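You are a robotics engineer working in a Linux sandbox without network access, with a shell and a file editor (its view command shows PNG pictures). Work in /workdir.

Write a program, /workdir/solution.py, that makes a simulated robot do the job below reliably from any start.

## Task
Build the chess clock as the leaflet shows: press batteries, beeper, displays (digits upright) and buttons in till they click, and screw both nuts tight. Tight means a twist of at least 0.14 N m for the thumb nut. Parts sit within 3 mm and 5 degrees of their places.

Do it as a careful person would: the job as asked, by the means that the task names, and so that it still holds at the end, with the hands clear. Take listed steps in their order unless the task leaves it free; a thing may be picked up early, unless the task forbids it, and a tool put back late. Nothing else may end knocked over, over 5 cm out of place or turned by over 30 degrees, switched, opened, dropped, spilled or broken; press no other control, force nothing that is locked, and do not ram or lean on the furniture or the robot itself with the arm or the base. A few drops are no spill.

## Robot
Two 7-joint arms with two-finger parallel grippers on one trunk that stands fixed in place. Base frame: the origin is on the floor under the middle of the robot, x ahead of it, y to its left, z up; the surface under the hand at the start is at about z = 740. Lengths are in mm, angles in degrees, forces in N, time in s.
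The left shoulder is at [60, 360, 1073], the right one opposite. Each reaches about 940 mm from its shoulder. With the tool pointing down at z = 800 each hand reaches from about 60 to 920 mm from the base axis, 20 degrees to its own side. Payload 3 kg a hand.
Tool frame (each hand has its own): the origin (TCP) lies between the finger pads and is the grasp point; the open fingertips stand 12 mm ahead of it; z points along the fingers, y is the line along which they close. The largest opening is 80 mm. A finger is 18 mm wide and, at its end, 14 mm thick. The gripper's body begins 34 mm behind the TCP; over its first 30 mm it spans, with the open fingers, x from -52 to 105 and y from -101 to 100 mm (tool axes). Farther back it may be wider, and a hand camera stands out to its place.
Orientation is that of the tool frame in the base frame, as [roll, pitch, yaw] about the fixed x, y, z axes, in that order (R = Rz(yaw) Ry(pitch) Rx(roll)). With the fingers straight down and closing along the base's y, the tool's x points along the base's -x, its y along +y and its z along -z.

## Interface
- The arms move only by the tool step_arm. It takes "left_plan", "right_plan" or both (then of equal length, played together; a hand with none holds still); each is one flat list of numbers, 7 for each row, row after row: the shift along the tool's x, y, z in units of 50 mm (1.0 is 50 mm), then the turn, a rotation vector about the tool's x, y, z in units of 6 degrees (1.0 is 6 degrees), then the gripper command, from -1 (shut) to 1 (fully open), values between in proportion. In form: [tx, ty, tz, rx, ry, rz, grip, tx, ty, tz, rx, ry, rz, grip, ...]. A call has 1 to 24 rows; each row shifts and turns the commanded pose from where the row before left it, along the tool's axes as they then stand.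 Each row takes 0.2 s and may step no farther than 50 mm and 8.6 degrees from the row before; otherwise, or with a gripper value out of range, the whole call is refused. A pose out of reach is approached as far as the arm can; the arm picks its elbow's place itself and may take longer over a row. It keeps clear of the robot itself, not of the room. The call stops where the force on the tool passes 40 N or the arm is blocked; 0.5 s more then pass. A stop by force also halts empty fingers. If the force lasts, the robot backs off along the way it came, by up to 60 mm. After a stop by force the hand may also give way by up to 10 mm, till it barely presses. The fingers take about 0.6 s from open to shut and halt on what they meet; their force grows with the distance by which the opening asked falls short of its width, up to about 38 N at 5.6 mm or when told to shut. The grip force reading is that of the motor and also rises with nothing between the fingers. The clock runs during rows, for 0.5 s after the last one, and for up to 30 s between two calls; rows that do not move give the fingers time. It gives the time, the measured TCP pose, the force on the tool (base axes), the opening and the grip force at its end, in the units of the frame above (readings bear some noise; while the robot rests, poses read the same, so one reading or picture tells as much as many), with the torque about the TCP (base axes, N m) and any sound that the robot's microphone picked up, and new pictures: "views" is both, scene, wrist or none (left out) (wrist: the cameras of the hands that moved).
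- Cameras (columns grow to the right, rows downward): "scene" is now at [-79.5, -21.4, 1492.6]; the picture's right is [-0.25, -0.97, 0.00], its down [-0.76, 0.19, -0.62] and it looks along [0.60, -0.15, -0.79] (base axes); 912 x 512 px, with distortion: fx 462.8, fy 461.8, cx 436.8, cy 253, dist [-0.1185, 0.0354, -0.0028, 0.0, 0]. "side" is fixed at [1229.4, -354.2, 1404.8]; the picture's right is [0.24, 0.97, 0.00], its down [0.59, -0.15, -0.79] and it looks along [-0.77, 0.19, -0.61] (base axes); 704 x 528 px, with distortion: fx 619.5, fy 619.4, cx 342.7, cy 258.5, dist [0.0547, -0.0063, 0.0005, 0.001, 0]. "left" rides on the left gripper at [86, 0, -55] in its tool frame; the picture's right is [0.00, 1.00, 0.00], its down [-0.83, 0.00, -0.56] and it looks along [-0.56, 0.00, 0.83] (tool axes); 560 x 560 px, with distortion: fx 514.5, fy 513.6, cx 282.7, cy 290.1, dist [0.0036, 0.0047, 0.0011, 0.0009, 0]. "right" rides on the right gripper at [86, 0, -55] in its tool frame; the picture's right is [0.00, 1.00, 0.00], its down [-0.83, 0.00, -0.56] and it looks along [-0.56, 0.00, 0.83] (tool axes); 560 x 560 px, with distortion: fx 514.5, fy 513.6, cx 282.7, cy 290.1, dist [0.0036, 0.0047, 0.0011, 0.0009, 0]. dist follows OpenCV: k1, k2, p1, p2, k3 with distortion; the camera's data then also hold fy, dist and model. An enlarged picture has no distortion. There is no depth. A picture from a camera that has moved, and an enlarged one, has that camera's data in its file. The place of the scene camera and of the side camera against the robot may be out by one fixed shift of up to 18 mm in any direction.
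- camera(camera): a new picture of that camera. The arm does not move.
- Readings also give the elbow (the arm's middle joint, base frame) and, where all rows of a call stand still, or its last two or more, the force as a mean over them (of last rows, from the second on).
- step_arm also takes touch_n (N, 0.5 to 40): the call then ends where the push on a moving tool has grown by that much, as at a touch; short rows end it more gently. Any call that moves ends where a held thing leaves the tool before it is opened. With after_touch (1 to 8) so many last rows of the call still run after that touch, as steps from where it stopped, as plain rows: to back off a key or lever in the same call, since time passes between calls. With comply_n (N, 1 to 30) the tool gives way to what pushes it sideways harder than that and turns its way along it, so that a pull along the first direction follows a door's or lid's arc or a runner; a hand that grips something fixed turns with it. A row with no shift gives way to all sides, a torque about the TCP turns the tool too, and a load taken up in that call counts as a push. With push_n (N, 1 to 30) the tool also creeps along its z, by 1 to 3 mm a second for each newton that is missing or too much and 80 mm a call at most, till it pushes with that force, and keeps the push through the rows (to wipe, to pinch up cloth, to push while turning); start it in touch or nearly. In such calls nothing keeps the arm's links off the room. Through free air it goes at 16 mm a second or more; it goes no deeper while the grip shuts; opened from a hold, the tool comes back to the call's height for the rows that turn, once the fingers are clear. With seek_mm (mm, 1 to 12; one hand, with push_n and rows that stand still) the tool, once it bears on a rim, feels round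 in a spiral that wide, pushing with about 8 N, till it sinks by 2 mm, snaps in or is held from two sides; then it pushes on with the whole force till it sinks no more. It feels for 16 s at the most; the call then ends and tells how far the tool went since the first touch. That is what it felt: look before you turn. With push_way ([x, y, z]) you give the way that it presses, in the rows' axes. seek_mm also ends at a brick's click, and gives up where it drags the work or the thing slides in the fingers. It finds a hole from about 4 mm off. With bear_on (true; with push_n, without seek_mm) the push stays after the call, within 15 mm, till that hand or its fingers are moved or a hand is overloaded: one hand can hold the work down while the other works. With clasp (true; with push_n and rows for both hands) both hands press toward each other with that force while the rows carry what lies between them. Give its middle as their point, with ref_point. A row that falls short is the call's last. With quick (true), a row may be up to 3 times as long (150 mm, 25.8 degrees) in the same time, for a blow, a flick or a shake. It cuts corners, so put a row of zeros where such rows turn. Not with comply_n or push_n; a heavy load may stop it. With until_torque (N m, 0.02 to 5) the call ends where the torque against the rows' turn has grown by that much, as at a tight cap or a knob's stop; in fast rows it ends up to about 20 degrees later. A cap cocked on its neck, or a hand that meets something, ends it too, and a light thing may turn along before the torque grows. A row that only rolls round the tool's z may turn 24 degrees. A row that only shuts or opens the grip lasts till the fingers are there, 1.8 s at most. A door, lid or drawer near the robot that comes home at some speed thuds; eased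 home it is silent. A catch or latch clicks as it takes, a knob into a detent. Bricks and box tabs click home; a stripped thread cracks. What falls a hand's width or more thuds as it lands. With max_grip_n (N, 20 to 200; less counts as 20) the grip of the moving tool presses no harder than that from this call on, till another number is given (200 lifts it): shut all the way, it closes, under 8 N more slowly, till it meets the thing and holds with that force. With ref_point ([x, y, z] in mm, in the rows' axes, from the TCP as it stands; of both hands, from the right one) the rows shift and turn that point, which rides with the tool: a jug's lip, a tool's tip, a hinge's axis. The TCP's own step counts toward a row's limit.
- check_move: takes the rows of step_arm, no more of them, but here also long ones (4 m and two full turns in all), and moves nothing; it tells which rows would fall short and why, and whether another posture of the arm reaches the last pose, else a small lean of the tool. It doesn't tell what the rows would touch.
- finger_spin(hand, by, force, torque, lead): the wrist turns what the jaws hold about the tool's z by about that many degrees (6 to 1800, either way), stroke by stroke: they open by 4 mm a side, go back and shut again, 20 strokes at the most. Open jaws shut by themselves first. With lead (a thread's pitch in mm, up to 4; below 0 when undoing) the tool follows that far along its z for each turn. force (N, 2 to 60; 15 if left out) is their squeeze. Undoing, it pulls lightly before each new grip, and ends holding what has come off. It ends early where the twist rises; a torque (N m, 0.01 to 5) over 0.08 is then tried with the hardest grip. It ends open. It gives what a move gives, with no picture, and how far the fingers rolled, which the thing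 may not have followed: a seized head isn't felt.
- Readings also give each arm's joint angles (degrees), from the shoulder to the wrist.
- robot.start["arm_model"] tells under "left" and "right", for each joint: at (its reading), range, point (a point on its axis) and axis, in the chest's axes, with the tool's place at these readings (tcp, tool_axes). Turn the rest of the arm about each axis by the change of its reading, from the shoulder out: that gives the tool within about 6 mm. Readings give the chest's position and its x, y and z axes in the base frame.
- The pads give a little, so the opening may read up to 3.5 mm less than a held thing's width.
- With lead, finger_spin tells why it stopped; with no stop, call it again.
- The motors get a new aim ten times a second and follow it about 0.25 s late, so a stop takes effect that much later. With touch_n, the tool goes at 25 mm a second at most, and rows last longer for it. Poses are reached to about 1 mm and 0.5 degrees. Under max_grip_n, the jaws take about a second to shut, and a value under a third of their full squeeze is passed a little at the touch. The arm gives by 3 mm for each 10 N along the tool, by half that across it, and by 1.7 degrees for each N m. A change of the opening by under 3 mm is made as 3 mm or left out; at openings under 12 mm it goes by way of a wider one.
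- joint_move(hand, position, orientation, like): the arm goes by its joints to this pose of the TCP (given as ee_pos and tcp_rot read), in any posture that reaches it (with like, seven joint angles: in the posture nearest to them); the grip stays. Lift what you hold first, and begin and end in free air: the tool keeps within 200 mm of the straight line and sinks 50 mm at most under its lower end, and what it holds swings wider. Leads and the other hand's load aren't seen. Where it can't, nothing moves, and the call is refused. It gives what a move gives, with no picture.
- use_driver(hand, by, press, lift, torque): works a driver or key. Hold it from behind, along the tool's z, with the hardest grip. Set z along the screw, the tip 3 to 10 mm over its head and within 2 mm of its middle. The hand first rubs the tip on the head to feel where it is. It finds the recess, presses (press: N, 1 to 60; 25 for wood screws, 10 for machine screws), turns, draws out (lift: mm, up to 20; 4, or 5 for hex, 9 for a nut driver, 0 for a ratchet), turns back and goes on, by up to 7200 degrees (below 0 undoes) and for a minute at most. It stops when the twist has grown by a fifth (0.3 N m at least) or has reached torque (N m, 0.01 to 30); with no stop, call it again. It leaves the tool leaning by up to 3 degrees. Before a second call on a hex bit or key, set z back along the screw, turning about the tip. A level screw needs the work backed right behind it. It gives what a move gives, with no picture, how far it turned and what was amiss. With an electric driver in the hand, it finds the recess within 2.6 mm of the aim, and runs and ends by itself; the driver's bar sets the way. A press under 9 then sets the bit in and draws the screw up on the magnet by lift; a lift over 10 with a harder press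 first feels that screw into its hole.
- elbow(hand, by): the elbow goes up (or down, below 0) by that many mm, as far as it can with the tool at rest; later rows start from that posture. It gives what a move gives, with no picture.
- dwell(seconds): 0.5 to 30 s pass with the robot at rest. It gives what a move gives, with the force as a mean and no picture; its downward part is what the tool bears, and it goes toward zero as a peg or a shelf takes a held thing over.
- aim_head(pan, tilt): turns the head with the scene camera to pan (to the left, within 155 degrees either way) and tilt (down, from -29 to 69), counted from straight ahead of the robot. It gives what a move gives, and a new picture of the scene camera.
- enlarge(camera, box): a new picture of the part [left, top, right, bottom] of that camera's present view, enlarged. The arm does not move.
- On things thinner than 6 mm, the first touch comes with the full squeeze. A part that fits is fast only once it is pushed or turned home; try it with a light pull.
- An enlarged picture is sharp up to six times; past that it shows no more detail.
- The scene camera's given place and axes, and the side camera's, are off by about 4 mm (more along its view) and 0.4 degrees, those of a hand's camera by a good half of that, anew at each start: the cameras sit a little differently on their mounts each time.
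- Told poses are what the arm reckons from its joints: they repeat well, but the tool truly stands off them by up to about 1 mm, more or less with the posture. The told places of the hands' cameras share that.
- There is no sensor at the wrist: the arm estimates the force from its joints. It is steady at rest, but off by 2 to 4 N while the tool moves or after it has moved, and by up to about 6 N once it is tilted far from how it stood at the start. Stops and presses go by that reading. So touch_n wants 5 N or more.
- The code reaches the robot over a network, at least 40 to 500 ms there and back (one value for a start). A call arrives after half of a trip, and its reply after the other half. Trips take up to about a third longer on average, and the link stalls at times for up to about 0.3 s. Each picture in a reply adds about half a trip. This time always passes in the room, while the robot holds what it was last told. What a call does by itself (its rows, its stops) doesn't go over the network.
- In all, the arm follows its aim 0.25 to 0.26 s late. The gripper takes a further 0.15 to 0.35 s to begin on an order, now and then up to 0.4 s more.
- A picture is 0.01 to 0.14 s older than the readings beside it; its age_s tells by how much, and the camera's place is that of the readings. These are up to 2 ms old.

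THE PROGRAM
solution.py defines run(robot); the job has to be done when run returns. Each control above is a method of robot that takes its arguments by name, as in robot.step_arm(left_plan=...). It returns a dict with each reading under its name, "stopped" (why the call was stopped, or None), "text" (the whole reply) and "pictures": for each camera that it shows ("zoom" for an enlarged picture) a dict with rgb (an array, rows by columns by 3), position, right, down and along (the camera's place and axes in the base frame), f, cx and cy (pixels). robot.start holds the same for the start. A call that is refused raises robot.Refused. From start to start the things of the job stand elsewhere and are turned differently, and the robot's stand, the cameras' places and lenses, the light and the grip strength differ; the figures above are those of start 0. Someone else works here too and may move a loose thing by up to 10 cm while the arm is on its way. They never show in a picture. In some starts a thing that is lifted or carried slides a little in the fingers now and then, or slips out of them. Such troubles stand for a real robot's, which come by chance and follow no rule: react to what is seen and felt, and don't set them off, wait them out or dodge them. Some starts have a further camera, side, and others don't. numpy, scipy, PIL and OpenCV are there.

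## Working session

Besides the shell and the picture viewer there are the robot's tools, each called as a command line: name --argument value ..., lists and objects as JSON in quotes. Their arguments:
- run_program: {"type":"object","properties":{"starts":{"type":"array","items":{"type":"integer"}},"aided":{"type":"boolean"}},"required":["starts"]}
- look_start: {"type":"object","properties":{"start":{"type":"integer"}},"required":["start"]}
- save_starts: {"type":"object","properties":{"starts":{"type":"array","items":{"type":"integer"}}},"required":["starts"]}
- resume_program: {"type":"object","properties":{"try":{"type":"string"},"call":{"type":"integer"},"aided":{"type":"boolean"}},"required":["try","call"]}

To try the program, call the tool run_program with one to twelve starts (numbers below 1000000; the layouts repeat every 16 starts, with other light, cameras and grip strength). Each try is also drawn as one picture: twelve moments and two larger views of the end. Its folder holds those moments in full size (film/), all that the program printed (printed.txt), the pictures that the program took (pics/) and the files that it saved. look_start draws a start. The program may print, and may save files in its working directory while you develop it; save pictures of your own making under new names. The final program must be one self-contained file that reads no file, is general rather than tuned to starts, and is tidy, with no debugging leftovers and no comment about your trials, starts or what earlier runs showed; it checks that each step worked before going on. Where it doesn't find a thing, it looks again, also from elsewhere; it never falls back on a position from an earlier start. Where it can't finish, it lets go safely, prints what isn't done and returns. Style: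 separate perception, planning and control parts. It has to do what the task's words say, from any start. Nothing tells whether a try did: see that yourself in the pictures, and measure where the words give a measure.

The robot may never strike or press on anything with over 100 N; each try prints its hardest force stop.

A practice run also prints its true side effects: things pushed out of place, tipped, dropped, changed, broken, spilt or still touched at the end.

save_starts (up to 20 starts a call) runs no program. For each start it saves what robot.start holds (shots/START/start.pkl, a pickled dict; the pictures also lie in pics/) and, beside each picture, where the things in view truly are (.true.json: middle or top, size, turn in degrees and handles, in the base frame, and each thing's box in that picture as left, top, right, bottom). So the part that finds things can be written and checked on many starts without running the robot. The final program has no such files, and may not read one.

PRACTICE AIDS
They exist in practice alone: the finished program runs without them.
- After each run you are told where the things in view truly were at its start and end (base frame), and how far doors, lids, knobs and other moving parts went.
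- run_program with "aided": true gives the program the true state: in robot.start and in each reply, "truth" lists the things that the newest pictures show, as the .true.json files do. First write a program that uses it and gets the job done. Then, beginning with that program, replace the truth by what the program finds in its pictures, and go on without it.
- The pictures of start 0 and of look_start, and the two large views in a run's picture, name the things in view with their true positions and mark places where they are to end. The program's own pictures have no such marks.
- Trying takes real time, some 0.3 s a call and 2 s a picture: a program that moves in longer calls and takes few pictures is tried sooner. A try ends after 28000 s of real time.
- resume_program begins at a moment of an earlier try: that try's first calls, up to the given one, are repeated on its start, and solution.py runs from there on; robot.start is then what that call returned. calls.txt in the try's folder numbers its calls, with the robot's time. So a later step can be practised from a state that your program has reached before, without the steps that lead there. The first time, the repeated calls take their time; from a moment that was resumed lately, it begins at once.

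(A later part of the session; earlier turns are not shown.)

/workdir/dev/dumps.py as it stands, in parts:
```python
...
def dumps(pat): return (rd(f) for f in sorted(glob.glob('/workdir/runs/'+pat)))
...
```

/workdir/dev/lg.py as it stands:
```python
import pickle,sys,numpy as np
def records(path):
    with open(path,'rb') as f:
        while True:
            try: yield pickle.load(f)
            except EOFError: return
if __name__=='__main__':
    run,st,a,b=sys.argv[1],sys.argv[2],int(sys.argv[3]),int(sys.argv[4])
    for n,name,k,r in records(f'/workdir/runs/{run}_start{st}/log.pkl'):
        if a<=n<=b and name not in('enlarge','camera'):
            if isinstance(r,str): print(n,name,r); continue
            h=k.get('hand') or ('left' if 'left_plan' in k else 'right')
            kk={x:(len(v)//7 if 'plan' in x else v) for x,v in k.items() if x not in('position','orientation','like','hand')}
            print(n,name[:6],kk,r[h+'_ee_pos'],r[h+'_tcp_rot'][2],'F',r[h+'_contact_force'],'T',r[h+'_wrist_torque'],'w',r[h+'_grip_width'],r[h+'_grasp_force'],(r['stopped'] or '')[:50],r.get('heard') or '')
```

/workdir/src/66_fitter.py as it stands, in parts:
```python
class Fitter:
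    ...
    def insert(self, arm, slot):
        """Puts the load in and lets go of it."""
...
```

```bash
cd /workdir && ls runs/031_start3 | grep -v "^[ods][0-9]" ; tail -5 runs/031_start3/printed.txt; python3 - <<'E'
import sys; sys.path.insert(0,'dev')
from lg import records
import json
for n,name,k,r in records('runs/031_start3/log.pkl'):
    if isinstance(r,dict) and r.get('truth') and 850<n<1000:
        for t in r['truth'] if isinstance(r['truth'],list) else r['truth'].values():
            s=json.dumps(t)
            if 'nut' in s: print(n,s[:330])
E
```

```text
calls.txt
film
film.png
log.pkl
notes.txt
pics
printed.txt
solution.py
The chess clock is built.

851 {"name": "thumb nut", "centre": [582.0, -74.0, 815.0], "size": [20.0, 20.0, 14.0], "yaw": 35.0, "tilt": 0, "foot_top_z": [808.0, 823.0]}
852 {"name": "thumb nut", "centre": [582.0, -73.0, 810.0], "size": [20.0, 20.0, 14.0], "yaw": 35.0, "tilt": 0, "foot_top_z": [803.0, 817.0]}
853 {"name": "thumb nut", "centre": [582.0, -73.0, 803.0], "size": [20.0, 20.0, 14.0], "yaw": 35.0, "tilt": 0, "foot_top_z": [796.0, 810.0]}
854 {"name": "thumb nut", "centre": [582.0, -73.0, 798.0], "size": [20.0, 20.0, 14.0], "yaw": 35.0, "tilt": 0, "foot_top_z": [791.0, 805.0]}
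855 {"name": "thumb nut", "centre": [582.0, -74.0, 793.0], "size": [20.0, 20.0, 14.0], "yaw": 34.0, "tilt": 0, "foot_top_z": [786.0, 800.0]}
856 {"name": "thumb nut", "centre": [581.0, -75.0, 790.0], "size": [20.0, 20.0, 14.0], "yaw": 30.0, "tilt": 0, "foot_top_z": [783.0, 797.0]}
857 {"name": "thumb nut", "centre": [581.0, -75.0, 790.0], "size": [20.0, 20.0, 14.0], "yaw": 30.0, "tilt": 0, "foot_top_z": [783.0, 797.0]}
858 {"name": "thumb nut", "centre": [581.0, -75.0, 790.0], "size": [20.0, 20.0, 14.0], "yaw": 30.0, "tilt": 0, "foot_top_z": [783.0, 797.0]}
859 {"name": "thumb nut", "centre": [581.0, -75.0, 790.0], "size": [20.0, 20.0, 14.0], "yaw": 30.0, "tilt": 0, "foot_top_z": [783.0, 797.0]}
860 {"name": "thumb nut", "centre": [581.0, -75.0, 790.0], "size": [20.0, 20.0, 14.0], "yaw": 30.0, "tilt": 0, "foot_top_z": [783.0, 797.0]}
861 {"name": "thumb nut", "centre": [581.0, -75.0, 790.0], "size": [20.0, 20.0, 14.0], "yaw": 30.0, "tilt": 0, "foot_top_z": [783.0, 797.0]}
862 {"name": "thumb nut", "centre": [581.0, -75.0, 790.0], "size": [20.0, 20.0, 14.0], "yaw": 30.0, "tilt": 0, "foot_top_z": [783.0, 797.0]}
863 {"name": "thumb nut", "centre": [581.0, -75.0, 790.0], "size": [20.0, 20.0, 14.0], "yaw": 30.0, "tilt": 0, "foot_top_z": [783.0, 797.0]}
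864 {"name": "thumb nut", "centre": [581.0, -75.0, 790.0], "size": [20.0, 20.0, 14.0], "yaw": 30.0, "tilt": 0, "foot_top_z": [783.0, 797.0]}
865 {"name": "thumb nut", "centre": [581.0, -75.0, 790.0], "size": [20.0, 20.0, 14.0], "yaw": 30.0, "tilt": 0, "foot_top_z": [783.0, 797.0]}
866 {"name": "thumb nut", "centre": [581.0, -75.0, 790.0], "size": [20.0, 20.0, 14.0], "yaw": 30.0, "tilt": 0, "foot_top_z": [783.0, 797.0]}
867 {"name": "thumb nut", "centre": [581.0, -75.0, 790.0], "size": [20.0, 20.0, 14.0], "yaw": 30.0, "tilt": 0, "foot_top_z": [783.0, 797.0]}
868 {"name": "thumb nut", "centre": [581.0, -75.0, 790.0], "size": [20.0, 20.0, 14.0], "yaw": 30.0, "tilt": 0, "foot_top_z": [783.0, 797.0]}
869 {"name": "thumb nut", "centre": [581.0, -75.0, 790.0], "size": [20.0, 20.0, 14.0], "yaw": 30.0, "tilt": 0, "foot_top_z": [783.0, 797.0]}
870 {"name": "thumb nut", "centre": [581.0, -75.0, 790.0], "size": [20.0, 20.0, 14.0], "yaw": 30.0, "tilt": 0, "foot_top_z": [783.0, 797.0]}
871 {"name": "thumb nut", "centre": [581.0, -75.0, 790.0], "size": [20.0, 20.0, 14.0], "yaw": 30.0, "tilt": 0, "foot_top_z": [783.0, 797.0]}
872 {"name": "thumb nut", "centre": [580.0, -77.0, 788.0], "size": [20.0, 20.0, 14.0], "yaw": 32.0, "tilt": 0, "foot_top_z": [781.0, 795.0]}
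873 {"name": "thumb nut", "centre": [580.0, -77.0, 788.0], "size": [20.0, 20.0, 14.0], "yaw": 32.0, "tilt": 0, "foot_top_z": [781.0, 795.0]}
874 {"name": "thumb nut", "centre": [580.0, -77.0, 788.0], "size": [20.0, 20.0, 14.0], "yaw": 32.0, "tilt": 0, "foot_top_z": [781.0, 795.0]}
875 {"name": "thumb nut", "centre": [580.0, -77.0, 788.0], "size": [20.0, 20.0, 14.0], "yaw": 32.0, "tilt": 0, "foot_top_z": [781.0, 795.0]}
876 {"name": "thumb nut", "centre": [580.0, -77.0, 788.0], "size": [20.0, 20.0, 14.0], "yaw": 32.0, "tilt": 0, "foot_top_z": [781.0, 795.0]}
877 {"name": "thumb nut", "centre": [580.0, -77.0, 788.0], "size": [20.0, 20.0, 14.0], "yaw": 32.0, "tilt": 0, "foot_top_z": [781.0, 795.0]}
878 {"name": "thumb nut", "centre": [580.0, -77.0, 788.0], "size": [20.0, 20.0, 14.0], "yaw": 32.0, "tilt": 0, "foot_top_z": [781.0, 795.0]}
879 {"name": "thumb nut", "centre": [580.0, -77.0, 788.0], "size": [20.0, 20.0, 14.0], "yaw": 32.0, "tilt": 0, "foot_top_z": [781.0, 795.0]}
880 {"name": "thumb nut", "centre": [580.0, -77.0, 788.0], "size": [20.0, 20.0, 14.0], "yaw": 32.0, "tilt": 0, "foot_top_z": [781.0, 795.0]}
881 {"name": "thumb nut", "centre": [580.0, -77.0, 788.0], "size": [20.0, 20.0, 14.0], "yaw": 12.0, "tilt": 0, "foot_top_z": [781.0, 795.0]}
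882 {"name": "thumb nut", "centre": [580.0, -77.0, 788.0], "size": [20.0, 20.0, 14.0], "yaw": 12.0, "tilt": 0, "foot_top_z": [781.0, 795.0]}
883 {"name": "thumb nut", "centre": [580.0, -77.0, 788.0], "size": [20.0, 20.0, 14.0], "yaw": 12.0, "tilt": 0, "foot_top_z": [781.0, 795.0]}
884 {"name": "thumb nut", "centre": [580.0, -77.0, 788.0], "size": [20.0, 20.0, 14.0], "yaw": 12.0, "tilt": 0, "foot_top_z": [781.0, 795.0]}
885 {"name": "thumb nut", "centre": [580.0, -77.0, 788.0], "size": [20.0, 20.0, 14.0], "yaw": 12.0, "tilt": 0, "foot_top_z": [781.0, 795.0]}
886 {"name": "thumb nut", "centre": [580.0, -77.0, 788.0], "size": [20.0, 20.0, 14.0], "yaw": 12.0, "tilt": 0, "foot_top_z": [781.0, 795.0]}
887 {"name": "thumb nut", "centre": [580.0, -77.0, 788.0], "size": [20.0, 20.0, 14.0], "yaw": 12.0, "tilt": 0, "foot_top_z": [781.0, 795.0]}
888 {"name": "thumb nut", "centre": [580.0, -77.0, 788.0], "size": [20.0, 20.0, 14.0], "yaw": 12.0, "tilt": 0, "foot_top_z": [781.0, 795.0]}
889 {"name": "thumb nut", "centre": [580.0, -77.0, 788.0], "size": [20.0, 20.0, 14.0], "yaw": 12.0, "tilt": 0, "foot_top_z": [781.0, 795.0]}
890 {"name": "thumb nut", "centre": [580.0, -77.0, 788.0], "size": [20.0, 20.0, 14.0], "yaw": 11.0, "tilt": 0, "foot_top_z": [781.0, 795.0]}
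891 {"name": "thumb nut", "centre": [580.0, -77.0, 788.0], "size": [20.0, 20.0, 14.0], "yaw": 11.0, "tilt": 0, "foot_top_z": [781.0, 795.0]}
892 {"name": "thumb nut", "centre": [580.0, -77.0, 788.0], "size": [20.0, 20.0, 14.0], "yaw": 11.0, "tilt": 0, "foot_top_z": [781.0, 795.0]}
893 {"name": "thumb nut", "centre": [580.0, -77.0, 788.0], "size": [20.0, 20.0, 14.0], "yaw": 11.0, "tilt": 0, "foot_top_z": [781.0, 795.0]}
894 {"name": "thumb nut", "centre": [580.0, -77.0, 788.0], "size": [20.0, 20.0, 14.0], "yaw": 11.0, "tilt": 0, "foot_top_z": [781.0, 795.0]}
895 {"name": "thumb nut", "centre": [580.0, -77.0, 788.0], "size": [20.0, 20.0, 14.0], "yaw": 11.0, "tilt": 0, "foot_top_z": [781.0, 795.0]}
896 {"name": "thumb nut", "centre": [580.0, -77.0, 788.0], "size": [20.0, 20.0, 14.0], "yaw": 11.0, "tilt": 0, "foot_top_z": [781.0, 795.0]}
897 {"name": "thumb nut", "centre": [580.0, -77.0, 788.0], "size": [20.0, 20.0, 14.0], "yaw": 11.0, "tilt": 0, "foot_top_z": [781.0, 795.0]}
898 {"name": "thumb nut", "centre": [580.0, -77.0, 788.0], "size": [20.0, 20.0, 14.0], "yaw": 11.0, "tilt": 0, "foot_top_z": [781.0, 795.0]}
899 {"name": "thumb nut", "centre": [580.0, -77.0, 788.0], "size": [20.0, 20.0, 14.0], "yaw": 11.0, "tilt": 0, "foot_top_z": [781.0, 795.0]}
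900 {"name": "thumb nut", "centre": [580.0, -77.0, 788.0], "size": [20.0, 20.0, 14.0], "yaw": 4.0, "tilt": 0, "foot_top_z": [781.0, 795.0]}
901 {"name": "thumb nut", "centre": [580.0, -77.0, 788.0], "size": [20.0, 20.0, 14.0], "yaw": 4.0, "tilt": 0, "foot_top_z": [781.0, 795.0]}
902 {"name": "thumb nut", "centre": [580.0, -77.0, 788.0], "size": [20.0, 20.0, 14.0], "yaw": 4.0, "tilt": 0, "foot_top_z": [781.0, 795.0]}
903 {"name": "thumb nut", "centre": [580.0, -77.0, 788.0], "size": [20.0, 20.0, 14.0], "yaw": 4.0, "tilt": 0, "foot_top_z": [781.0, 795.0]}
904 {"name": "thumb nut", "centre": [580.0, -77.0, 788.0], "size": [20.0, 20.0, 14.0], "yaw": 4.0, "tilt": 0, "foot_top_z": [781.0, 795.0]}
905 {"name": "thumb nut", "centre": [580.0, -77.0, 788.0], "size": [20.0, 20.0, 14.0], "yaw": 4.0, "tilt": 0, "foot_top_z": [781.0, 795.0]}
906 {"name": "thumb nut", "centre": [580.0, -77.0, 788.0], "size": [20.0, 20.0, 14.0], "yaw": 4.0, "tilt": 0, "foot_top_z": [781.0, 795.0]}
907 {"name": "thumb nut", "centre": [580.0, -77.0, 788.0], "size": [20.0, 20.0, 14.0], "yaw": 4.0, "tilt": 0, "foot_top_z": [781.0, 795.0]}
908 {"name": "thumb nut", "centre": [580.0, -77.0, 788.0], "size": [20.0, 20.0, 14.0], "yaw": 4.0, "tilt": 0, "foot_top_z": [781.0, 795.0]}
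909 {"name": "thumb nut", "centre": [580.0, -77.0, 788.0], "size": [20.0, 20.0, 14.0], "yaw": 4.0, "tilt": 0, "foot_top_z": [781.0, 795.0]}
910 {"name": "thumb nut", "centre": [580.0, -77.0, 788.0], "size": [20.0, 20.0, 14.0], "yaw": 4.0, "tilt": 0, "foot_top_z": [781.0, 795.0]}
911 {"name": "thumb nut", "centre": [580.0, -77.0, 788.0], "size": [20.0, 20.0, 14.0], "yaw": 3.0, "tilt": 0, "foot_top_z": [781.0, 795.0]}
912 {"name": "thumb nut", "centre": [580.0, -77.0, 788.0], "size": [20.0, 20.0, 14.0], "yaw": 3.0, "tilt": 0, "foot_top_z": [781.0, 795.0]}
913 {"name": "thumb nut", "centre": [580.0, -77.0, 788.0], "size": [20.0, 20.0, 14.0], "yaw": 3.0, "tilt": 0, "foot_top_z": [781.0, 795.0]}
914 {"name": "thumb nut", "centre": [580.0, -77.0, 788.0], "size": [20.0, 20.0, 14.0], "yaw": 3.0, "tilt": 0, "foot_top_z": [781.0, 795.0]}
915 {"name": "thumb nut", "centre": [580.0, -77.0, 788.0], "size": [20.0, 20.0, 14.0], "yaw": 3.0, "tilt": 0, "foot_top_z": [781.0, 795.0]}
916 {"name": "thumb nut", "centre": [580.0, -77.0, 788.0], "size": [20.0, 20.0, 14.0], "yaw": 3.0, "tilt": 0, "foot_top_z": [781.0, 795.0]}
917 {"name": "thumb nut", "centre": [580.0, -77.0, 788.0], "size": [20.0, 20.0, 14.0], "yaw": 3.0, "tilt": 0, "foot_top_z": [781.0, 795.0]}
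918 {"name": "thumb nut", "centre": [580.0, -77.0, 788.0], "size": [20.0, 20.0, 14.0], "yaw": 3.0, "tilt": 0, "foot_top_z": [781.0, 795.0]}
919 {"name": "thumb nut", "centre": [580.0, -77.0, 788.0], "size": [20.0, 20.0, 14.0], "yaw": 3.0, "tilt": 0, "foot_top_z": [781.0, 795.0]}
920 {"name": "thumb nut", "centre": [580.0, -77.0, 788.0], "size": [20.0, 20.0, 14.0], "yaw": 3.0, "tilt": 0, "foot_top_z": [781.0, 795.0]}
921 {"name": "thumb nut", "centre": [580.0, -77.0, 788.0], "size": [20.0, 20.0, 14.0], "yaw": 3.0, "tilt": 0, "foot_top_z": [781.0, 795.0]}
922 {"name": "thumb nut", "centre": [580.0, -77.0, 788.0], "size": [20.0, 20.0, 14.0], "yaw": 3.0, "tilt": 0, "foot_top_z": [781.0, 795.0]}
923 {"name": "thumb nut", "centre": [580.0, -77.0, 788.0], "size": [20.0, 20.0, 14.0], "yaw": 3.0, "tilt": 0, "foot_top_z": [781.0, 795.0]}
924 {"name": "thumb nut", "centre": [580.0, -77.0, 788.0], "size": [20.0, 20.0, 14.0], "yaw": 3.0, "tilt": 0, "foot_top_z": [781.0, 795.0]}
925 {"name": "thumb nut", "centre": [580.0, -77.0, 788.0], "size": [20.0, 20.0, 14.0], "yaw": 3.0, "tilt": 0, "foot_top_z": [781.0, 795.0]}
926 {"name": "thumb nut", "centre": [580.0, -77.0, 788.0], "size": [20.0, 20.0, 14.0], "yaw": 3.0, "tilt": 0, "foot_top_z": [781.0, 795.0]}
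927 {"name": "thumb nut", "centre": [580.0, -77.0, 788.0], "size": [20.0, 20.0, 14.0], "yaw": 3.0, "tilt": 0, "foot_top_z": [781.0, 795.0]}
928 {"name": "thumb nut", "centre": [580.0, -77.0, 788.0], "size": [20.0, 20.0, 14.0], "yaw": 3.0, "tilt": 0, "foot_top_z": [781.0, 795.0]}
929 {"name": "thumb nut", "centre": [580.0, -77.0, 788.0], "size": [20.0, 20.0, 14.0], "yaw": 3.0, "tilt": 0, "foot_top_z": [781.0, 795.0]}
930 {"name": "thumb nut", "centre": [580.0, -77.0, 788.0], "size": [20.0, 20.0, 14.0], "yaw": 3.0, "tilt": 0, "foot_top_z": [781.0, 795.0]}
931 {"name": "thumb nut", "centre": [580.0, -77.0, 788.0], "size": [20.0, 20.0, 14.0], "yaw": 2.0, "tilt": 0, "foot_top_z": [781.0, 795.0]}
932 {"name": "thumb nut", "centre": [580.0, -77.0, 788.0], "size": [20.0, 20.0, 14.0], "yaw": 2.0, "tilt": 0, "foot_top_z": [781.0, 795.0]}
933 {"name": "thumb nut", "centre": [580.0, -77.0, 788.0], "size": [20.0, 20.0, 14.0], "yaw": 2.0, "tilt": 0, "foot_top_z": [781.0, 795.0]}
934 {"name": "thumb nut", "centre": [580.0, -77.0, 788.0], "size": [20.0, 20.0, 14.0], "yaw": 2.0, "tilt": 0, "foot_top_z": [781.0, 795.0]}
935 {"name": "thumb nut", "centre": [580.0, -77.0, 788.0], "size": [20.0, 20.0, 14.0], "yaw": 2.0, "tilt": 0, "foot_top_z": [781.0, 795.0]}
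936 {"name": "thumb nut", "centre": [580.0, -77.0, 788.0], "size": [20.0, 20.0, 14.0], "yaw": 2.0, "tilt": 0, "foot_top_z": [781.0, 795.0]}
937 {"name": "thumb nut", "centre": [580.0, -77.0, 788.0], "size": [20.0, 20.0, 14.0], "yaw": 2.0, "tilt": 0, "foot_top_z": [781.0, 795.0]}
938 {"name": "thumb nut", "centre": [580.0, -77.0, 788.0], "size": [20.0, 20.0, 14.0], "yaw": 2.0, "tilt": 0, "foot_top_z": [781.0, 795.0]}
939 {"name": "thumb nut", "centre": [580.0, -77.0, 788.0], "size": [20.0, 20.0, 14.0], "yaw": 2.0, "tilt": 0, "foot_top_z": [781.0, 795.0]}
940 {"name": "thumb nut", "centre": [580.0, -77.0, 788.0], "size": [20.0, 20.0, 14.0], "yaw": 2.0, "tilt": 0, "foot_top_z": [781.0, 795.0]}
941 {"name": "thumb nut", "centre": [580.0, -77.0, 788.0], "size": [20.0, 20.0, 14.0], "yaw": 1.0, "tilt": 0, "foot_top_z": [781.0, 795.0]}
942 {"name": "thumb nut", "centre": [580.0, -77.0, 788.0], "size": [20.0, 20.0, 14.0], "yaw": 1.0, "tilt": 0, "foot_top_z": [781.0, 795.0]}
943 {"name": "thumb nut", "centre": [580.0, -77.0, 788.0], "size": [20.0, 20.0, 14.0], "yaw": 1.0, "tilt": 0, "foot_top_z": [781.0, 795.0]}
944 {"name": "thumb nut", "centre": [580.0, -77.0, 788.0], "size": [20.0, 20.0, 14.0], "yaw": 1.0, "tilt": 0, "foot_top_z": [781.0, 795.0]}
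945 {"name": "thumb nut", "centre": [580.0, -77.0, 788.0], "size": [20.0, 20.0, 14.0], "yaw": 1.0, "tilt": 0, "foot_top_z": [781.0, 795.0]}
946 {"name": "thumb nut", "centre": [580.0, -77.0, 788.0], "size": [20.0, 20.0, 14.0], "yaw": 1.0, "tilt": 0, "foot_top_z": [781.0, 795.0]}
947 {"name": "thumb nut", "centre": [580.0, -77.0, 788.0], "size": [20.0, 20.0, 14.0], "yaw": 1.0, "tilt": 0, "foot_top_z": [781.0, 795.0]}
948 {"name": "thumb nut", "centre": [580.0, -77.0, 788.0], "size": [20.0, 20.0, 14.0], "yaw": 1.0, "tilt": 0, "foot_top_z": [781.0, 795.0]}
949 {"name": "thumb nut", "centre": [580.0, -77.0, 788.0], "size": [20.0, 20.0, 14.0], "yaw": 1.0, "tilt": 0, "foot_top_z": [781.0, 795.0]}
950 {"name": "thumb nut", "centre": [580.0, -77.0, 788.0], "size": [20.0, 20.0, 14.0], "yaw": 1.0, "tilt": 0, "foot_top_z": [781.0, 795.0]}
951 {"name": "thumb nut", "centre": [580.0, -77.0, 788.0], "size": [20.0, 20.0, 14.0], "yaw": 1.0, "tilt": 0, "foot_top_z": [781.0, 795.0]}
952 {"name": "thumb nut", "centre": [580.0, -77.0, 788.0], "size": [20.0, 20.0, 14.0], "yaw": 0.0, "tilt": 0, "foot_top_z": [781.0, 795.0]}
953 {"name": "thumb nut", "centre": [580.0, -77.0, 788.0], "size": [20.0, 20.0, 14.0], "yaw": 0.0, "tilt": 0, "foot_top_z": [781.0, 795.0]}
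954 {"name": "thumb nut", "centre": [580.0, -77.0, 788.0], "size": [20.0, 20.0, 14.0], "yaw": 0.0, "tilt": 0, "foot_top_z": [781.0, 795.0]}
955 {"name": "thumb nut", "centre": [580.0, -77.0, 788.0], "size": [20.0, 20.0, 14.0], "yaw": 0.0, "tilt": 0, "foot_top_z": [781.0, 795.0]}
956 {"name": "thumb nut", "centre": [580.0, -77.0, 788.0], "size": [20.0, 20.0, 14.0], "yaw": 0.0, "tilt": 0, "foot_top_z": [781.0, 795.0]}
957 {"name": "thumb nut", "centre": [580.0, -77.0, 788.0], "size": [20.0, 20.0, 14.0], "yaw": 0.0, "tilt": 0, "foot_top_z": [781.0, 795.0]}
958 {"name": "thumb nut", "centre": [580.0, -77.0, 788.0], "size": [20.0, 20.0, 14.0], "yaw": 0.0, "tilt": 0, "foot_top_z": [781.0, 795.0]}
959 {"name": "thumb nut", "centre": [580.0, -77.0, 788.0], "size": [20.0, 20.0, 14.0], "yaw": 0.0, "tilt": 0, "foot_top_z": [781.0, 795.0]}
960 {"name": "thumb nut", "centre": [580.0, -77.0, 788.0], "size": [20.0, 20.0, 14.0], "yaw": 0.0, "tilt": 0, "foot_top_z": [781.0, 795.0]}
961 {"name": "thumb nut", "centre": [580.0, -77.0, 788.0], "size": [20.0, 20.0, 14.0], "yaw": 0.0, "tilt": 0, "foot_top_z": [781.0, 795.0]}
962 {"name": "thumb nut", "centre": [580.0, -77.0, 788.0], "size": [20.0, 20.0, 14.0], "yaw": 0.0, "tilt": 0, "foot_top_z": [781.0, 795.0]}
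963 {"name": "thumb nut", "centre": [580.0, -77.0, 788.0], "size": [20.0, 20.0, 14.0], "yaw": 0.0, "tilt": 0, "foot_top_z": [781.0, 795.0]}
964 {"name": "thumb nut", "centre": [580.0, -77.0, 788.0], "size": [20.0, 20.0, 14.0], "yaw": 0.0, "tilt": 0, "foot_top_z": [781.0, 795.0]}
965 {"name": "thumb nut", "centre": [580.0, -77.0, 788.0], "size": [20.0, 20.0, 14.0], "yaw": 0.0, "tilt": 0, "foot_top_z": [781.0, 795.0]}
966 {"name": "thumb nut", "centre": [580.0, -77.0, 788.0], "size": [20.0, 20.0, 14.0], "yaw": 0.0, "tilt": 0, "foot_top_z": [781.0, 795.0]}
967 {"name": "thumb nut", "centre": [580.0, -77.0, 788.0], "size": [20.0, 20.0, 14.0], "yaw": 0.0, "tilt": 0, "foot_top_z": [781.0, 795.0]}
968 {"name": "thumb nut", "centre": [580.0, -77.0, 788.0], "size": [20.0, 20.0, 14.0], "yaw": 0.0, "tilt": 0, "foot_top_z": [781.0, 795.0]}
969 {"name": "thumb nut", "centre": [580.0, -77.0, 788.0], "size": [20.0, 20.0, 14.0], "yaw": 0.0, "tilt": 0, "foot_top_z": [781.0, 795.0]}
970 {"name": "thumb nut", "centre": [580.0, -77.0, 788.0], "size": [20.0, 20.0, 14.0], "yaw": 0.0, "tilt": 0, "foot_top_z": [781.0, 795.0]}
971 {"name": "thumb nut", "centre": [580.0, -77.0, 788.0], "size": [20.0, 20.0, 14.0], "yaw": 0.0, "tilt": 0, "foot_top_z": [781.0, 795.0]}
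972 {"name": "thumb nut", "centre": [580.0, -77.0, 788.0], "size": [20.0, 20.0, 14.0], "yaw": -2.0, "tilt": 0, "foot_top_z": [781.0, 795.0]}
973 {"name": "thumb nut", "centre": [580.0, -77.0, 788.0], "size": [20.0, 20.0, 14.0], "yaw": -2.0, "tilt": 0, "foot_top_z": [781.0, 795.0]}
974 {"name": "thumb nut", "centre": [580.0, -77.0, 788.0], "size": [20.0, 20.0, 14.0], "yaw": -2.0, "tilt": 0, "foot_top_z": [781.0, 795.0]}
975 {"name": "thumb nut", "centre": [580.0, -77.0, 788.0], "size": [20.0, 20.0, 14.0], "yaw": -2.0, "tilt": 0, "foot_top_z": [781.0, 795.0]}
976 {"name": "thumb nut", "centre": [580.0, -77.0, 788.0], "size": [20.0, 20.0, 14.0], "yaw": -2.0, "tilt": 0, "foot_top_z": [781.0, 795.0]}
977 {"name": "thumb nut", "centre": [580.0, -77.0, 788.0], "size": [20.0, 20.0, 14.0], "yaw": -2.0, "tilt": 0, "foot_top_z": [781.0, 795.0]}
978 {"name": "thumb nut", "centre": [580.0, -77.0, 788.0], "size": [20.0, 20.0, 14.0], "yaw": -2.0, "tilt": 0, "foot_top_z": [781.0, 795.0]}
979 {"name": "thumb nut", "centre": [580.0, -77.0, 788.0], "size": [20.0, 20.0, 14.0], "yaw": -2.0, "tilt": 0, "foot_top_z": [781.0, 795.0]}
980 {"name": "thumb nut", "centre": [580.0, -77.0, 788.0], "size": [20.0, 20.0, 14.0], "yaw": -2.0, "tilt": 0, "foot_top_z": [781.0, 795.0]}
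981 {"name": "thumb nut", "centre": [580.0, -77.0, 788.0], "size": [20.0, 20.0, 14.0], "yaw": -2.0, "tilt": 0, "foot_top_z": [781.0, 795.0]}
982 {"name": "thumb nut", "centre": [580.0, -77.0, 788.0], "size": [20.0, 20.0, 14.0], "yaw": -3.0, "tilt": 0, "foot_top_z": [781.0, 795.0]}
983 {"name": "thumb nut", "centre": [580.0, -77.0, 788.0], "size": [20.0, 20.0, 14.0], "yaw": -3.0, "tilt": 0, "foot_top_z": [781.0, 795.0]}
984 {"name": "thumb nut", "centre": [580.0, -77.0, 788.0], "size": [20.0, 20.0, 14.0], "yaw": -3.0, "tilt": 0, "foot_top_z": [781.0, 795.0]}
985 {"name": "thumb nut", "centre": [580.0, -77.0, 788.0], "size": [20.0, 20.0, 14.0], "yaw": -3.0, "tilt": 0, "foot_top_z": [781.0, 795.0]}
986 {"name": "thumb nut", "centre": [580.0, -77.0, 788.0], "size": [20.0, 20.0, 14.0], "yaw": -3.0, "tilt": 0, "foot_top_z": [781.0, 795.0]}
987 {"name": "thumb nut", "centre": [580.0, -77.0, 788.0], "size": [20.0, 20.0, 14.0], "yaw": -3.0, "tilt": 0, "foot_top_z": [781.0, 795.0]}
988 {"name": "thumb nut", "centre": [580.0, -77.0, 788.0], "size": [20.0, 20.0, 14.0], "yaw": -3.0, "tilt": 0, "foot_top_z": [781.0, 795.0]}
989 {"name": "thumb nut", "centre": [580.0, -77.0, 788.0], "size": [20.0, 20.0, 14.0], "yaw": -3.0, "tilt": 0, "foot_top_z": [781.0, 795.0]}
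990 {"name": "thumb nut", "centre": [580.0, -77.0, 788.0], "size": [20.0, 20.0, 14.0], "yaw": -3.0, "tilt": 0, "foot_top_z": [781.0, 795.0]}
991 {"name": "thumb nut", "centre": [580.0, -77.0, 788.0], "size": [20.0, 20.0, 14.0], "yaw": -3.0, "tilt": 0, "foot_top_z": [781.0, 795.0]}
992 {"name": "thumb nut", "centre": [580.0, -77.0, 788.0], "size": [20.0, 20.0, 14.0], "yaw": -3.0, "tilt": 0, "foot_top_z": [781.0, 795.0]}
993 {"name": "thumb nut", "centre": [580.0, -77.0, 788.0], "size": [20.0, 20.0, 14.0], "yaw": -3.0, "tilt": 0, "foot_top_z": [781.0, 795.0]}
994 {"name": "thumb nut", "centre": [580.0, -77.0, 788.0], "size": [20.0, 20.0, 14.0], "yaw": -3.0, "tilt": 0, "foot_top_z": [781.0, 795.0]}
995 {"name": "thumb nut", "centre": [580.0, -77.0, 788.0], "size": [20.0, 20.0, 14.0], "yaw": -3.0, "tilt": 0, "foot_top_z": [781.0, 795.0]}
996 {"name": "thumb nut", "centre": [580.0, -77.0, 788.0], "size": [20.0, 20.0, 14.0], "yaw": -3.0, "tilt": 0, "foot_top_z": [781.0, 795.0]}
997 {"name": "thumb nut", "centre": [580.0, -77.0, 788.0], "size": [20.0, 20.0, 14.0], "yaw": -3.0, "tilt": 0, "foot_top_z": [781.0, 795.0]}
998 {"name": "thumb nut", "centre": [580.0, -77.0, 788.0], "size": [20.0, 20.0, 14.0], "yaw": -3.0, "tilt": 0, "foot_top_z": [781.0, 795.0]}
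999 {"name": "thumb nut", "centre": [580.0, -77.0, 788.0], "size": [20.0, 20.0, 14.0], "yaw": -3.0, "tilt": 0, "foot_top_z": [781.0, 795.0]}
```

```bash
cd /workdir && for s in runs/031_start* runs/030_start[23]; do awk -v S=${s#runs/} '/ == /{on=($4=="display"); if(on) printf "\n%s %s:",S,$3} on&&/feel/{gsub(/[][,]/,""); printf " f%s(%s,%s,%s)",$3,$5,$6,$7} on&&/snap|click/{printf " SNAP"} on&&/ seat /{gsub(/[][,]/,""); printf " seat(%s,%s,%s)",$5,$6,$7} on&&/SB/{printf " SB"} on&&/40 N|passed/{printf " F40"}' $s/notes.txt; done | cut -c1-330
```

```text
031_start0 left: SB
031_start0 left: f6(0.5,-0.3,2.2) f6(1.0,-0.7,2.1) f6(-1.2,0.0,2.6) f6(-0.1,0.2,1.7) SNAP f12(0.1,0.1,0.2)
031_start0 right: f6(0.3,-0.1,0.7) f12(-0.4,-0.6,0.5) SNAP f20(0.0,-0.7,-0.5)
031_start1 left: f6(-0.2,0.2,1.6) f12(-0.5,0.3,1.4) SNAP f20(0.1,0.0,0.1)
031_start1 right: f6(0.7,-0.0,1.6) f12(0.5,-0.3,1.6) f20(0.1,-0.5,1.6) SNAP f30(-0.3,-0.6,0.0)
031_start3 left: f6(-0.4,0.6,0.8) f12(-0.1,0.7,0.7) f20(-0.0,0.7,0.6) f30(0.2,1.2,0.0) seat(0.6,-0.2,2.0) SB
031_start3 left: f6(0.8,0.3,1.2) f12(1.0,0.2,1.1) SNAP f20(0.8,0.1,-0.0)
031_start3 right: f6(0.7,-0.5,1.6) f12(1.5,-0.4,1.3) f20(1.5,-0.3,0.8) SNAP f30(1.6,-0.7,-1.2)
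031_start7 left: f6(0.3,-0.2,1.7) f12(0.3,-0.5,1.1) f20(0.7,-0.4,1.1) SNAP f30(0.7,-0.6,-0.1)
031_start7 right: f6(0.2,0.3,1.5) f12(0.1,0.3,1.2) f20(0.0,0.4,1.6) SNAP F40 SB F40
031_start8 left: f6(-0.7,0.1,0.9) f12(-0.2,0.3,0.6) f20(-0.7,0.3,0.6) SNAP f30(-0.7,0.4,-0.6)
031_start8 right: f6(0.3,-0.1,2.4) f6(0.7,0.1,2.2) f6(-0.3,0.1,1.8) f6(-0.2,0.3,2.4) f6(1.0,-0.5,2.3) f6(1.1,0.1,2.1) f6(-0.0,-0.3,1.7) f12(0.1,-0.2,1.7) SNAP f20(0.2,-0.3,0.5)
031_start9 left: f6(0.4,-0.0,2.2) f6(0.9,-0.4,1.1) f12(1.6,-0.7,0.5) SNAP f20(1.6,-0.6,-0.7)
031_start9 right: f6(-0.5,-0.3,0.7) f12(-0.8,-0.5,0.7) f20(-1.3,-0.3,0.7) f30(-1.4,-0.8,0.5) seat(0.3,-0.1,1.3) SNAP SB SNAP
031_start9 right: f6(0.4,-0.5,0.4) f12(0.8,-0.4,0.3) SNAP f20(0.6,-0.1,-1.5)
030_start2 left: f6(0.5,-0.5,2.1) f6(0.3,0.1,2.3) f6(-0.7,-0.1,2.5) f6(0.3,0.9,2.5) f6(0.5,-0.6,1.4) f12(0.6,-0.5,0.6) SNAP f20(0.6,-0.9,-1.4)
030_start2 right: f6(-0.1,-0.3,1.8) f6(0.7,-0.1,1.6) f12(0.6,0.3,1.3) f20(0.3,0.3,1.2) SNAP f30(1.3,0.1,-0.3)
030_start3 left: f6(0.4,0.3,0.5) SNAP f12(0.8,0.2,-0.4)
030_start3 right: f6(-0.5,0.6,4.7) f6(1.0,0.4,5.2) f6(-0.9,0.5,3.6) f6(-0.5,1.2,3.5) f6(-0.9,-1.0,5.4) f6(0.4,0.9,4.8) f6(-0.4,-0.5,3.6) f6(0.3,-0.2,3.7) f6(-0.5,0.9,3.8) SB
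030_start3 right: f6(-0.2,0.9,3.9) f6(-0.1,0.1,3.7) f6(-0.4,0.6,3.6) f6(-0.1,0.9,3.6) f6(-0.4,-0.2,3.6) f6(0.2,0.7,3.6) f6(-1.0,-0.5,3.7) f6(0.4,-0.5,3.5) f6(-1.1,0.8,3.7) SB
030_start3 right: f6(-0.3,0.5,0.5) f12(-0.5,0.4,0.4) SNAP f20(-0.7,0.4,-0.4)
```

```bash
cd /workdir && sed -n 1,104p src/25_parts.py
```

```text
def case_shape():
    """Origin under the middle; x to the clock's right, y to its back."""
    shape = Shape("red", 2.5)
    shape.box(0, 0, 170, 100, 0, 6)
    shape.rect(0, 0, 169.9, 99.9, 26)
    shape.rect(0, 0, 164.1, 94.1, 26)
    shape.uprights(0, 0, 169.9, 99.9, 2, 26)
    shape.ring(0, -14, 10.15, 10)
    shape.ring(0, -14, 8.2, 10)
    for side in (-1, 1):
        shape.box(0, side * 48.5, 170, 3, 0, 26)
        shape.box(side * 83.5, 0, 3, 100, 0, 26)
        shape.lathe(side * 73, -32, [(5, 6), (5, 23)], [1])
        shape.lathe(side * 73, -32, [(2.5, 23), (2.5, 47.5), (1.5, 49)], [], "any")
        shape.block(side * 54, 34, 5.8, 9.6, 6, 24)
        shape.box(0, 34 + side * 8.1, 11.8, 4.3, 6, 27.8)
        for x in (20, 73):
            shape.block(side * x, 12, 5.7, 5.7, 6, 23)
        for x in (13.6, 66.4):
            shape.block(side * x, -14, 1.75, 10, 6, 19.9, "any")
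        for x in (23, 57):
            shape.box(side * x, -14, 5.7, 20, 6, 7, "black")
            for y in (-23.2, -4.8):
                shape.block(side * x, y, 5.7, 2.8, 6, 15.6, "black")
        for y in (25.9, 42.1):
            shape.block(side * 4.2, y, 3.4, 4.3, 27.8, 34)
    return shape


def cover_shape():
    shape = Shape("red", 2.5)
    shape.block(0, 0, 170, 100, 0, 15)
    shape.box(0, 34, 128, 24, 15, 28)
    shape.box(0, 34, 140, 12, 15, 28)
    for z in (15, 28):
        shape.rect(0, 34, 139.8, 23.9, z, 7)
    for side, colour in ((-1, "white"), (1, "black")):
        shape.patch(side * 42, -2, 60.4, 26.4, 15, "other")
        shape.patch(side * 30, 34, 14, 14, 28, colour)
        shape.spot(side * 50, 34, 4.6, 28, "other")
        for x, radius in ((13, 7.4), (39, 7.4), (73, 3)):
            shape.spot(side * x, -32, radius, 15, "other")
    return shape


def board_shape():
    shape = Shape("green", 2.0)
    shape.box(0, 0, 160, 60, 0, 2)
    shape.rect(0, 0, 160, 60, 2, 3)
    shape.block(0, 12, 15.9, 24.1, 2, 14, "black", 0.5)
    for side in (-1, 1):
        shape.spot(side * 73, -18, 3, 2, "other")
        shape.patch(side * 42, 12, 44, 6, 2, "brass")
        for x in (13, 39):
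            shape.lathe(side * x, -18, [(2.5, 2), (2.5, 8), (1.6, 9)], [2], "any")
        for end in (-1, 1):
            shape.block(side * 42 + end * 30.3, 12, 2, 28.6, 2, 5, "black")
            for y in (-1.3, 25.3):
                shape.block(side * 42 + end * 20.8, y, 18, 2, 2, 5, "black")
    return shape


def display_shape():
    """Its marks lie on strokes of "5:00" where the face would be blank if it were upside down."""
    shape = Shape("glass", 1.5)
    shape.block(0, 0, 58, 24, 0, 14, "black", 1.1)
    shape.patch(0, 0, 54.9, 20.9, 14, "glass")
    shape.box(0, 0, 40, 15, 14, 14.1, "any")
    for x, y in ((6.6, 1.8), (17.6, 2.0), (10.8, -3.0), (-14.0, 1.2)):
        shape.marks.append(([x, y, 14.2], [-x, -y, 14.2]))
    return shape


def battery_shape():
    shape = Shape("orange", 1.2)
    shape.lathe(0, 0, [(7.25, -21), (7.25, 21)], [0, 1])
    shape.lathe(0, 0, [(7.25, -25.05), (7.25, -21)], [0], "any")
    shape.lathe(0, 0, [(7.25, 21), (7.25, 25.05)], [1], "any")
    for end in (-1, 1):
        shape.ring(0, 0, 6.9, end * 25.1)
    return shape


def beeper_shape():
    shape = Shape("black", 1.0)
    shape.lathe(0, 0, [(7.4, 0), (8, 1), (8, 14.3), (7.4, 15)], [1, 2, 3])
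    shape.spot(0, 0, 1.6, 15, "any")
    shape.marks = [(4 * level(angle) + 15.2 * Z_AXIS, 15.2 * Z_AXIS) for angle in range(0, 360, 90)]
    return shape


GROOVE_Z = 7.05


def button_shape():
    """The hole is at the lower end, and a fine groove runs round it."""
    shape = Shape("cream", 0.8)
    shape.lathe(0, 0, [(6.1, 0), (6.5, 0.4), (6.5, 20), (5.05, 22)], [0, 1, 3])
    shape.spot(0, 0, 3.5, 0, "any")
    shape.ring(0, 0, 6.5, GROOVE_Z)
    for angle in range(0, 360, 60):
        shape.marks.append((level(angle) - 0.2 * Z_AXIS, 4.8 * level(angle) - 0.2 * Z_AXIS))
    return shape
```

```bash
cd /workdir && awk '/ == /{on=($4=="display"&&$3=="right")} on' runs/031_start9/notes.txt | cut -c1-150 | head -50; echo; awk '/ == /{on=($4=="display"&&$3=="right")} on' runs/031_start7/notes.txt | cut -c1-170 | tail -12
```

```text
[231] == right display
[231]  pick display left 27 [516.9, 283.2, 747.2]
[233]  swing [-61.3, -19.1, 27.1, 140.0, 10.3, 57.6, -41.3] [-31.3, -17.0, -1.7, 140.3, -0.6, 56.6, -32.5]
[242]  measured display [519.5, 283.3, 746.8] tilt0.0 d [0.6, 0.0, 0.2] sup [0.68, 0.61]
[245]  close [-0.7, -0.2, -0.0, -0.0, -0.0, -0.0] sup0.83
[250]  grip left display 22.8 at [5.5, 0.0, 27.0] err [-0.3, -0.4, -0.1, 0.3, 0.1, 0.1]
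[255]  held display [-0.9, -0.2, 0.4, 0.0, -0.2, -0.1] sup0.72 
[256]  clock [-0.7, -2.6, 1.0, -0.4] sup [0.67]
[258]  held display [-0.9, 0.2, 0.4, 0.1, -0.1, -0.1] sup0.71 
[259]  clock [0.2, 0.6, -0.3, -0.1] sup [0.63, 0.43]
[259]  frame [-0.1, -0.6, 0.2, -0.1, -0.0, -0.0]
[263]   feel 6 True [-0.5, -0.3, 0.7] F [-2.3, 1.1, 1.3] w 22.8
[264]   feel 12 True [-0.8, -0.5, 0.7] F [-2.2, 1.5, 3.5] w 22.8
[265]   feel 20 True [-1.3, -0.3, 0.7] F [-1.8, 0.7, 5.9] w 22.8
[266]   feel 30 True [-1.4, -0.8, 0.5] F [-1.6, 0.6, 6.2] w 22.8
[274]  clock [0.4, -0.8, -0.0, 0.1] sup [0.54, 0.52]
[274]  seat right display [0.3, -0.1, 1.3, 0.0, 0.2, 0.0] sup0.73 
[277]  clock [-0.1, 1.0, -0.5, -0.1] sup [0.66]
[284]  SB the right display does not click
Setback: the right display does not click.
[294]  survey unseen []
[294] == right display
[294]  pick display right 9 [650.8, -14.6, 772.3]
[301]  measured display [649.3, -14.3, 774.2] tilt1.7 d [0.1, -1.7, 4.6] sup [0.66, 0.57]
[304]  close [0.1, -0.2, 0.0, 0.0, 0.0, -0.0] sup0.70
[309]  grip right display 22.8 at [-2.6, 0.0, 22.0] err [-0.3, -0.5, -0.7, -0.1, 0.0, 0.2]
[313]  held display [0.0, -0.1, 0.1, -0.1, -0.1, 0.0] sup0.75 
[314]  clock [0.1, 0.2, 0.1, 0.1] sup [0.62]
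[316]  held display [-0.2, 0.1, 0.4, -0.0, -0.1, -0.1] sup0.73 
[317]  clock [-0.1, -0.0, 0.1, -0.1] sup [0.63, 0.56]
[317]  frame [0.0, -0.0, -0.0, -0.0, 0.0, 0.0]
[321]   feel 6 True [0.4, -0.5, 0.4] F [-0.7, -0.8, 1.4] w 22.8
[322]   feel 12 True [0.8, -0.4, 0.3] F [-1.2, -1.2, 3.0] w 22.8
[323]    ! step_arm snap stopped in row 12 (right hand): the force on the tool changed by as much as was asked; the commanded pose now 
[323]   feel 20 True [0.6, -0.1, -1.5] F [0.6, -0.6, 1.4] w 22.8

[363]  close [0.1, 0.8, -0.2, 0.1, 0.0, -0.0] sup0.82
[368]  grip left display 22.8 at [2.9, 0.0, 21.9] err [0.0, 0.1, -0.7, -0.1, -0.1, -0.4]
[372]  held display [-0.9, 0.1, 0.0, -0.1, -0.4, -0.2] sup0.72 
[373]  clock [0.5, -0.5, -0.7, -0.0] sup [0.54]
[375]  held display [-0.9, 0.1, 0.0, -0.1, -0.4, -0.2] sup0.73 
[376]  clock [-0.4, 0.5, 0.1, -0.2] sup [0.48, 0.5]
[376]  frame [0.3, 0.3, 0.4, -0.0, 0.1, 0.2]
[380]   feel 6 True [0.2, 0.3, 1.5] F [-1.4, -0.3, -1.0] w 22.8
[381]   feel 12 True [0.1, 0.3, 1.2] F [-1.0, -0.3, -0.9] w 22.8
[382]   feel 20 True [0.0, 0.4, 1.6] F [-2.6, 1.0, 0.0] w 22.8
[383]    ! step_arm snap stopped in row 14 (left hand): the force on the tool passed its limit at 40 N (the readings are from after the
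[383]  SB the left arm was stopped: stopped in row 14 (left hand): the force on the tool passed its limit at 40 N (the readings are from after the stop); the co
```

```bash
cd /workdir && cat dev/feel.py | head -30; python3 dev/feel.py 031 2>&1 | cut -c1-260
```

```text
import re,sys,glob,collections,numpy as np
rows=collections.defaultdict(list)
for f in sorted(sum((glob.glob(f'/workdir/runs/{r}_*/notes.txt') for r in sys.argv[1:]),[])):
    cur=None
    for l in open(f):
        m=re.search(r'== (.*)',l)
        if m: slot=re.sub(r'left |right |white |black | \d','',m[1])
        if ' frame ' in l: cur=dict(t=[],snap=None,last=None,pend=False); rows[slot].append(cur)
        if 'snap' in l and cur: cur['pend']=True
        m=re.search(r'feel (\d+) (\w+) \[(.*?)\]',l)
        if m and cur is not None:
            v=[float(x) for x in m[3].split(',')]
            if m[1]=='6': cur['t'].append(v)
            if cur['pend'] and not cur['snap']: cur['snap']=int(m[1])
for k,R in rows.items():
    n=[len(r['t']) for r in R]; z=np.array([r['t'][-1][2] for r in R if r['t']]); miss=sorted(round(t[2],1) for r in R for t in r['t'][:-1])
    print(k,'n',len(R),'tries',dict(collections.Counter(n)),'entry z %.1f..%.1f med %.1f'%(z.min(),z.max(),np.median(z)),'miss z',miss[:3],miss[-1:],'snap',dict(collections.Counter(r['snap'] for r in R)))
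beeper n 6 tries {1: 2, 2: 2, 5: 1, 4: 1} entry z 0.6..2.1 med 1.1 miss z [2.6, 3.2, 3.3] [4.0] snap {20: 6}
battery n 12 tries {1: 7, 2: 3, 3: 2} entry z 3.6..6.0 med 5.2 miss z [11.6, 11.9, 12.5] [12.9] snap {12: 12}
board n 6 tries {1: 6} entry z -1.8..1.0 med 0.2 miss z [] [] snap {None: 6}
display n 14 tries {4: 1, 1: 11, 7: 1, 2: 1} entry z 0.4..1.7 med 1.4 miss z [1.8, 2.1, 2.1] [2.6] snap {12: 1, 20: 6, 30: 4, None: 3}
button n 24 tries {1: 18, 2: 3, 3: 3} entry z -0.5..1.7 med 0.3 miss z [4.3, 4.5, 4.5] [5.6] snap {6: 14, 12: 10}
rocker bar n 6 tries {1: 2, 8: 1, 2: 1, 5: 1, 4: 1} entry z -1.1..0.7 med -0.5 miss z [3.7, 4.2, 4.7] [9.8] snap {None: 6}
cover n 6 tries {1: 5, 3: 1} entry z -0.8..0.2 med -0.2 miss z [9.8, 10.0] [10.0] snap {None: 6}
nut n 12 tries {1: 11, 2: 1} entry z 3.9..5.2 med 4.5 miss z [6.6] [6.6] snap {None: 12}
plunger n 12 tries {1: 11, 6: 1} entry z -1.2..0.5 med -0.6 miss z [20.0, 20.1, 20.2] [20.3] snap {None: 12}
```

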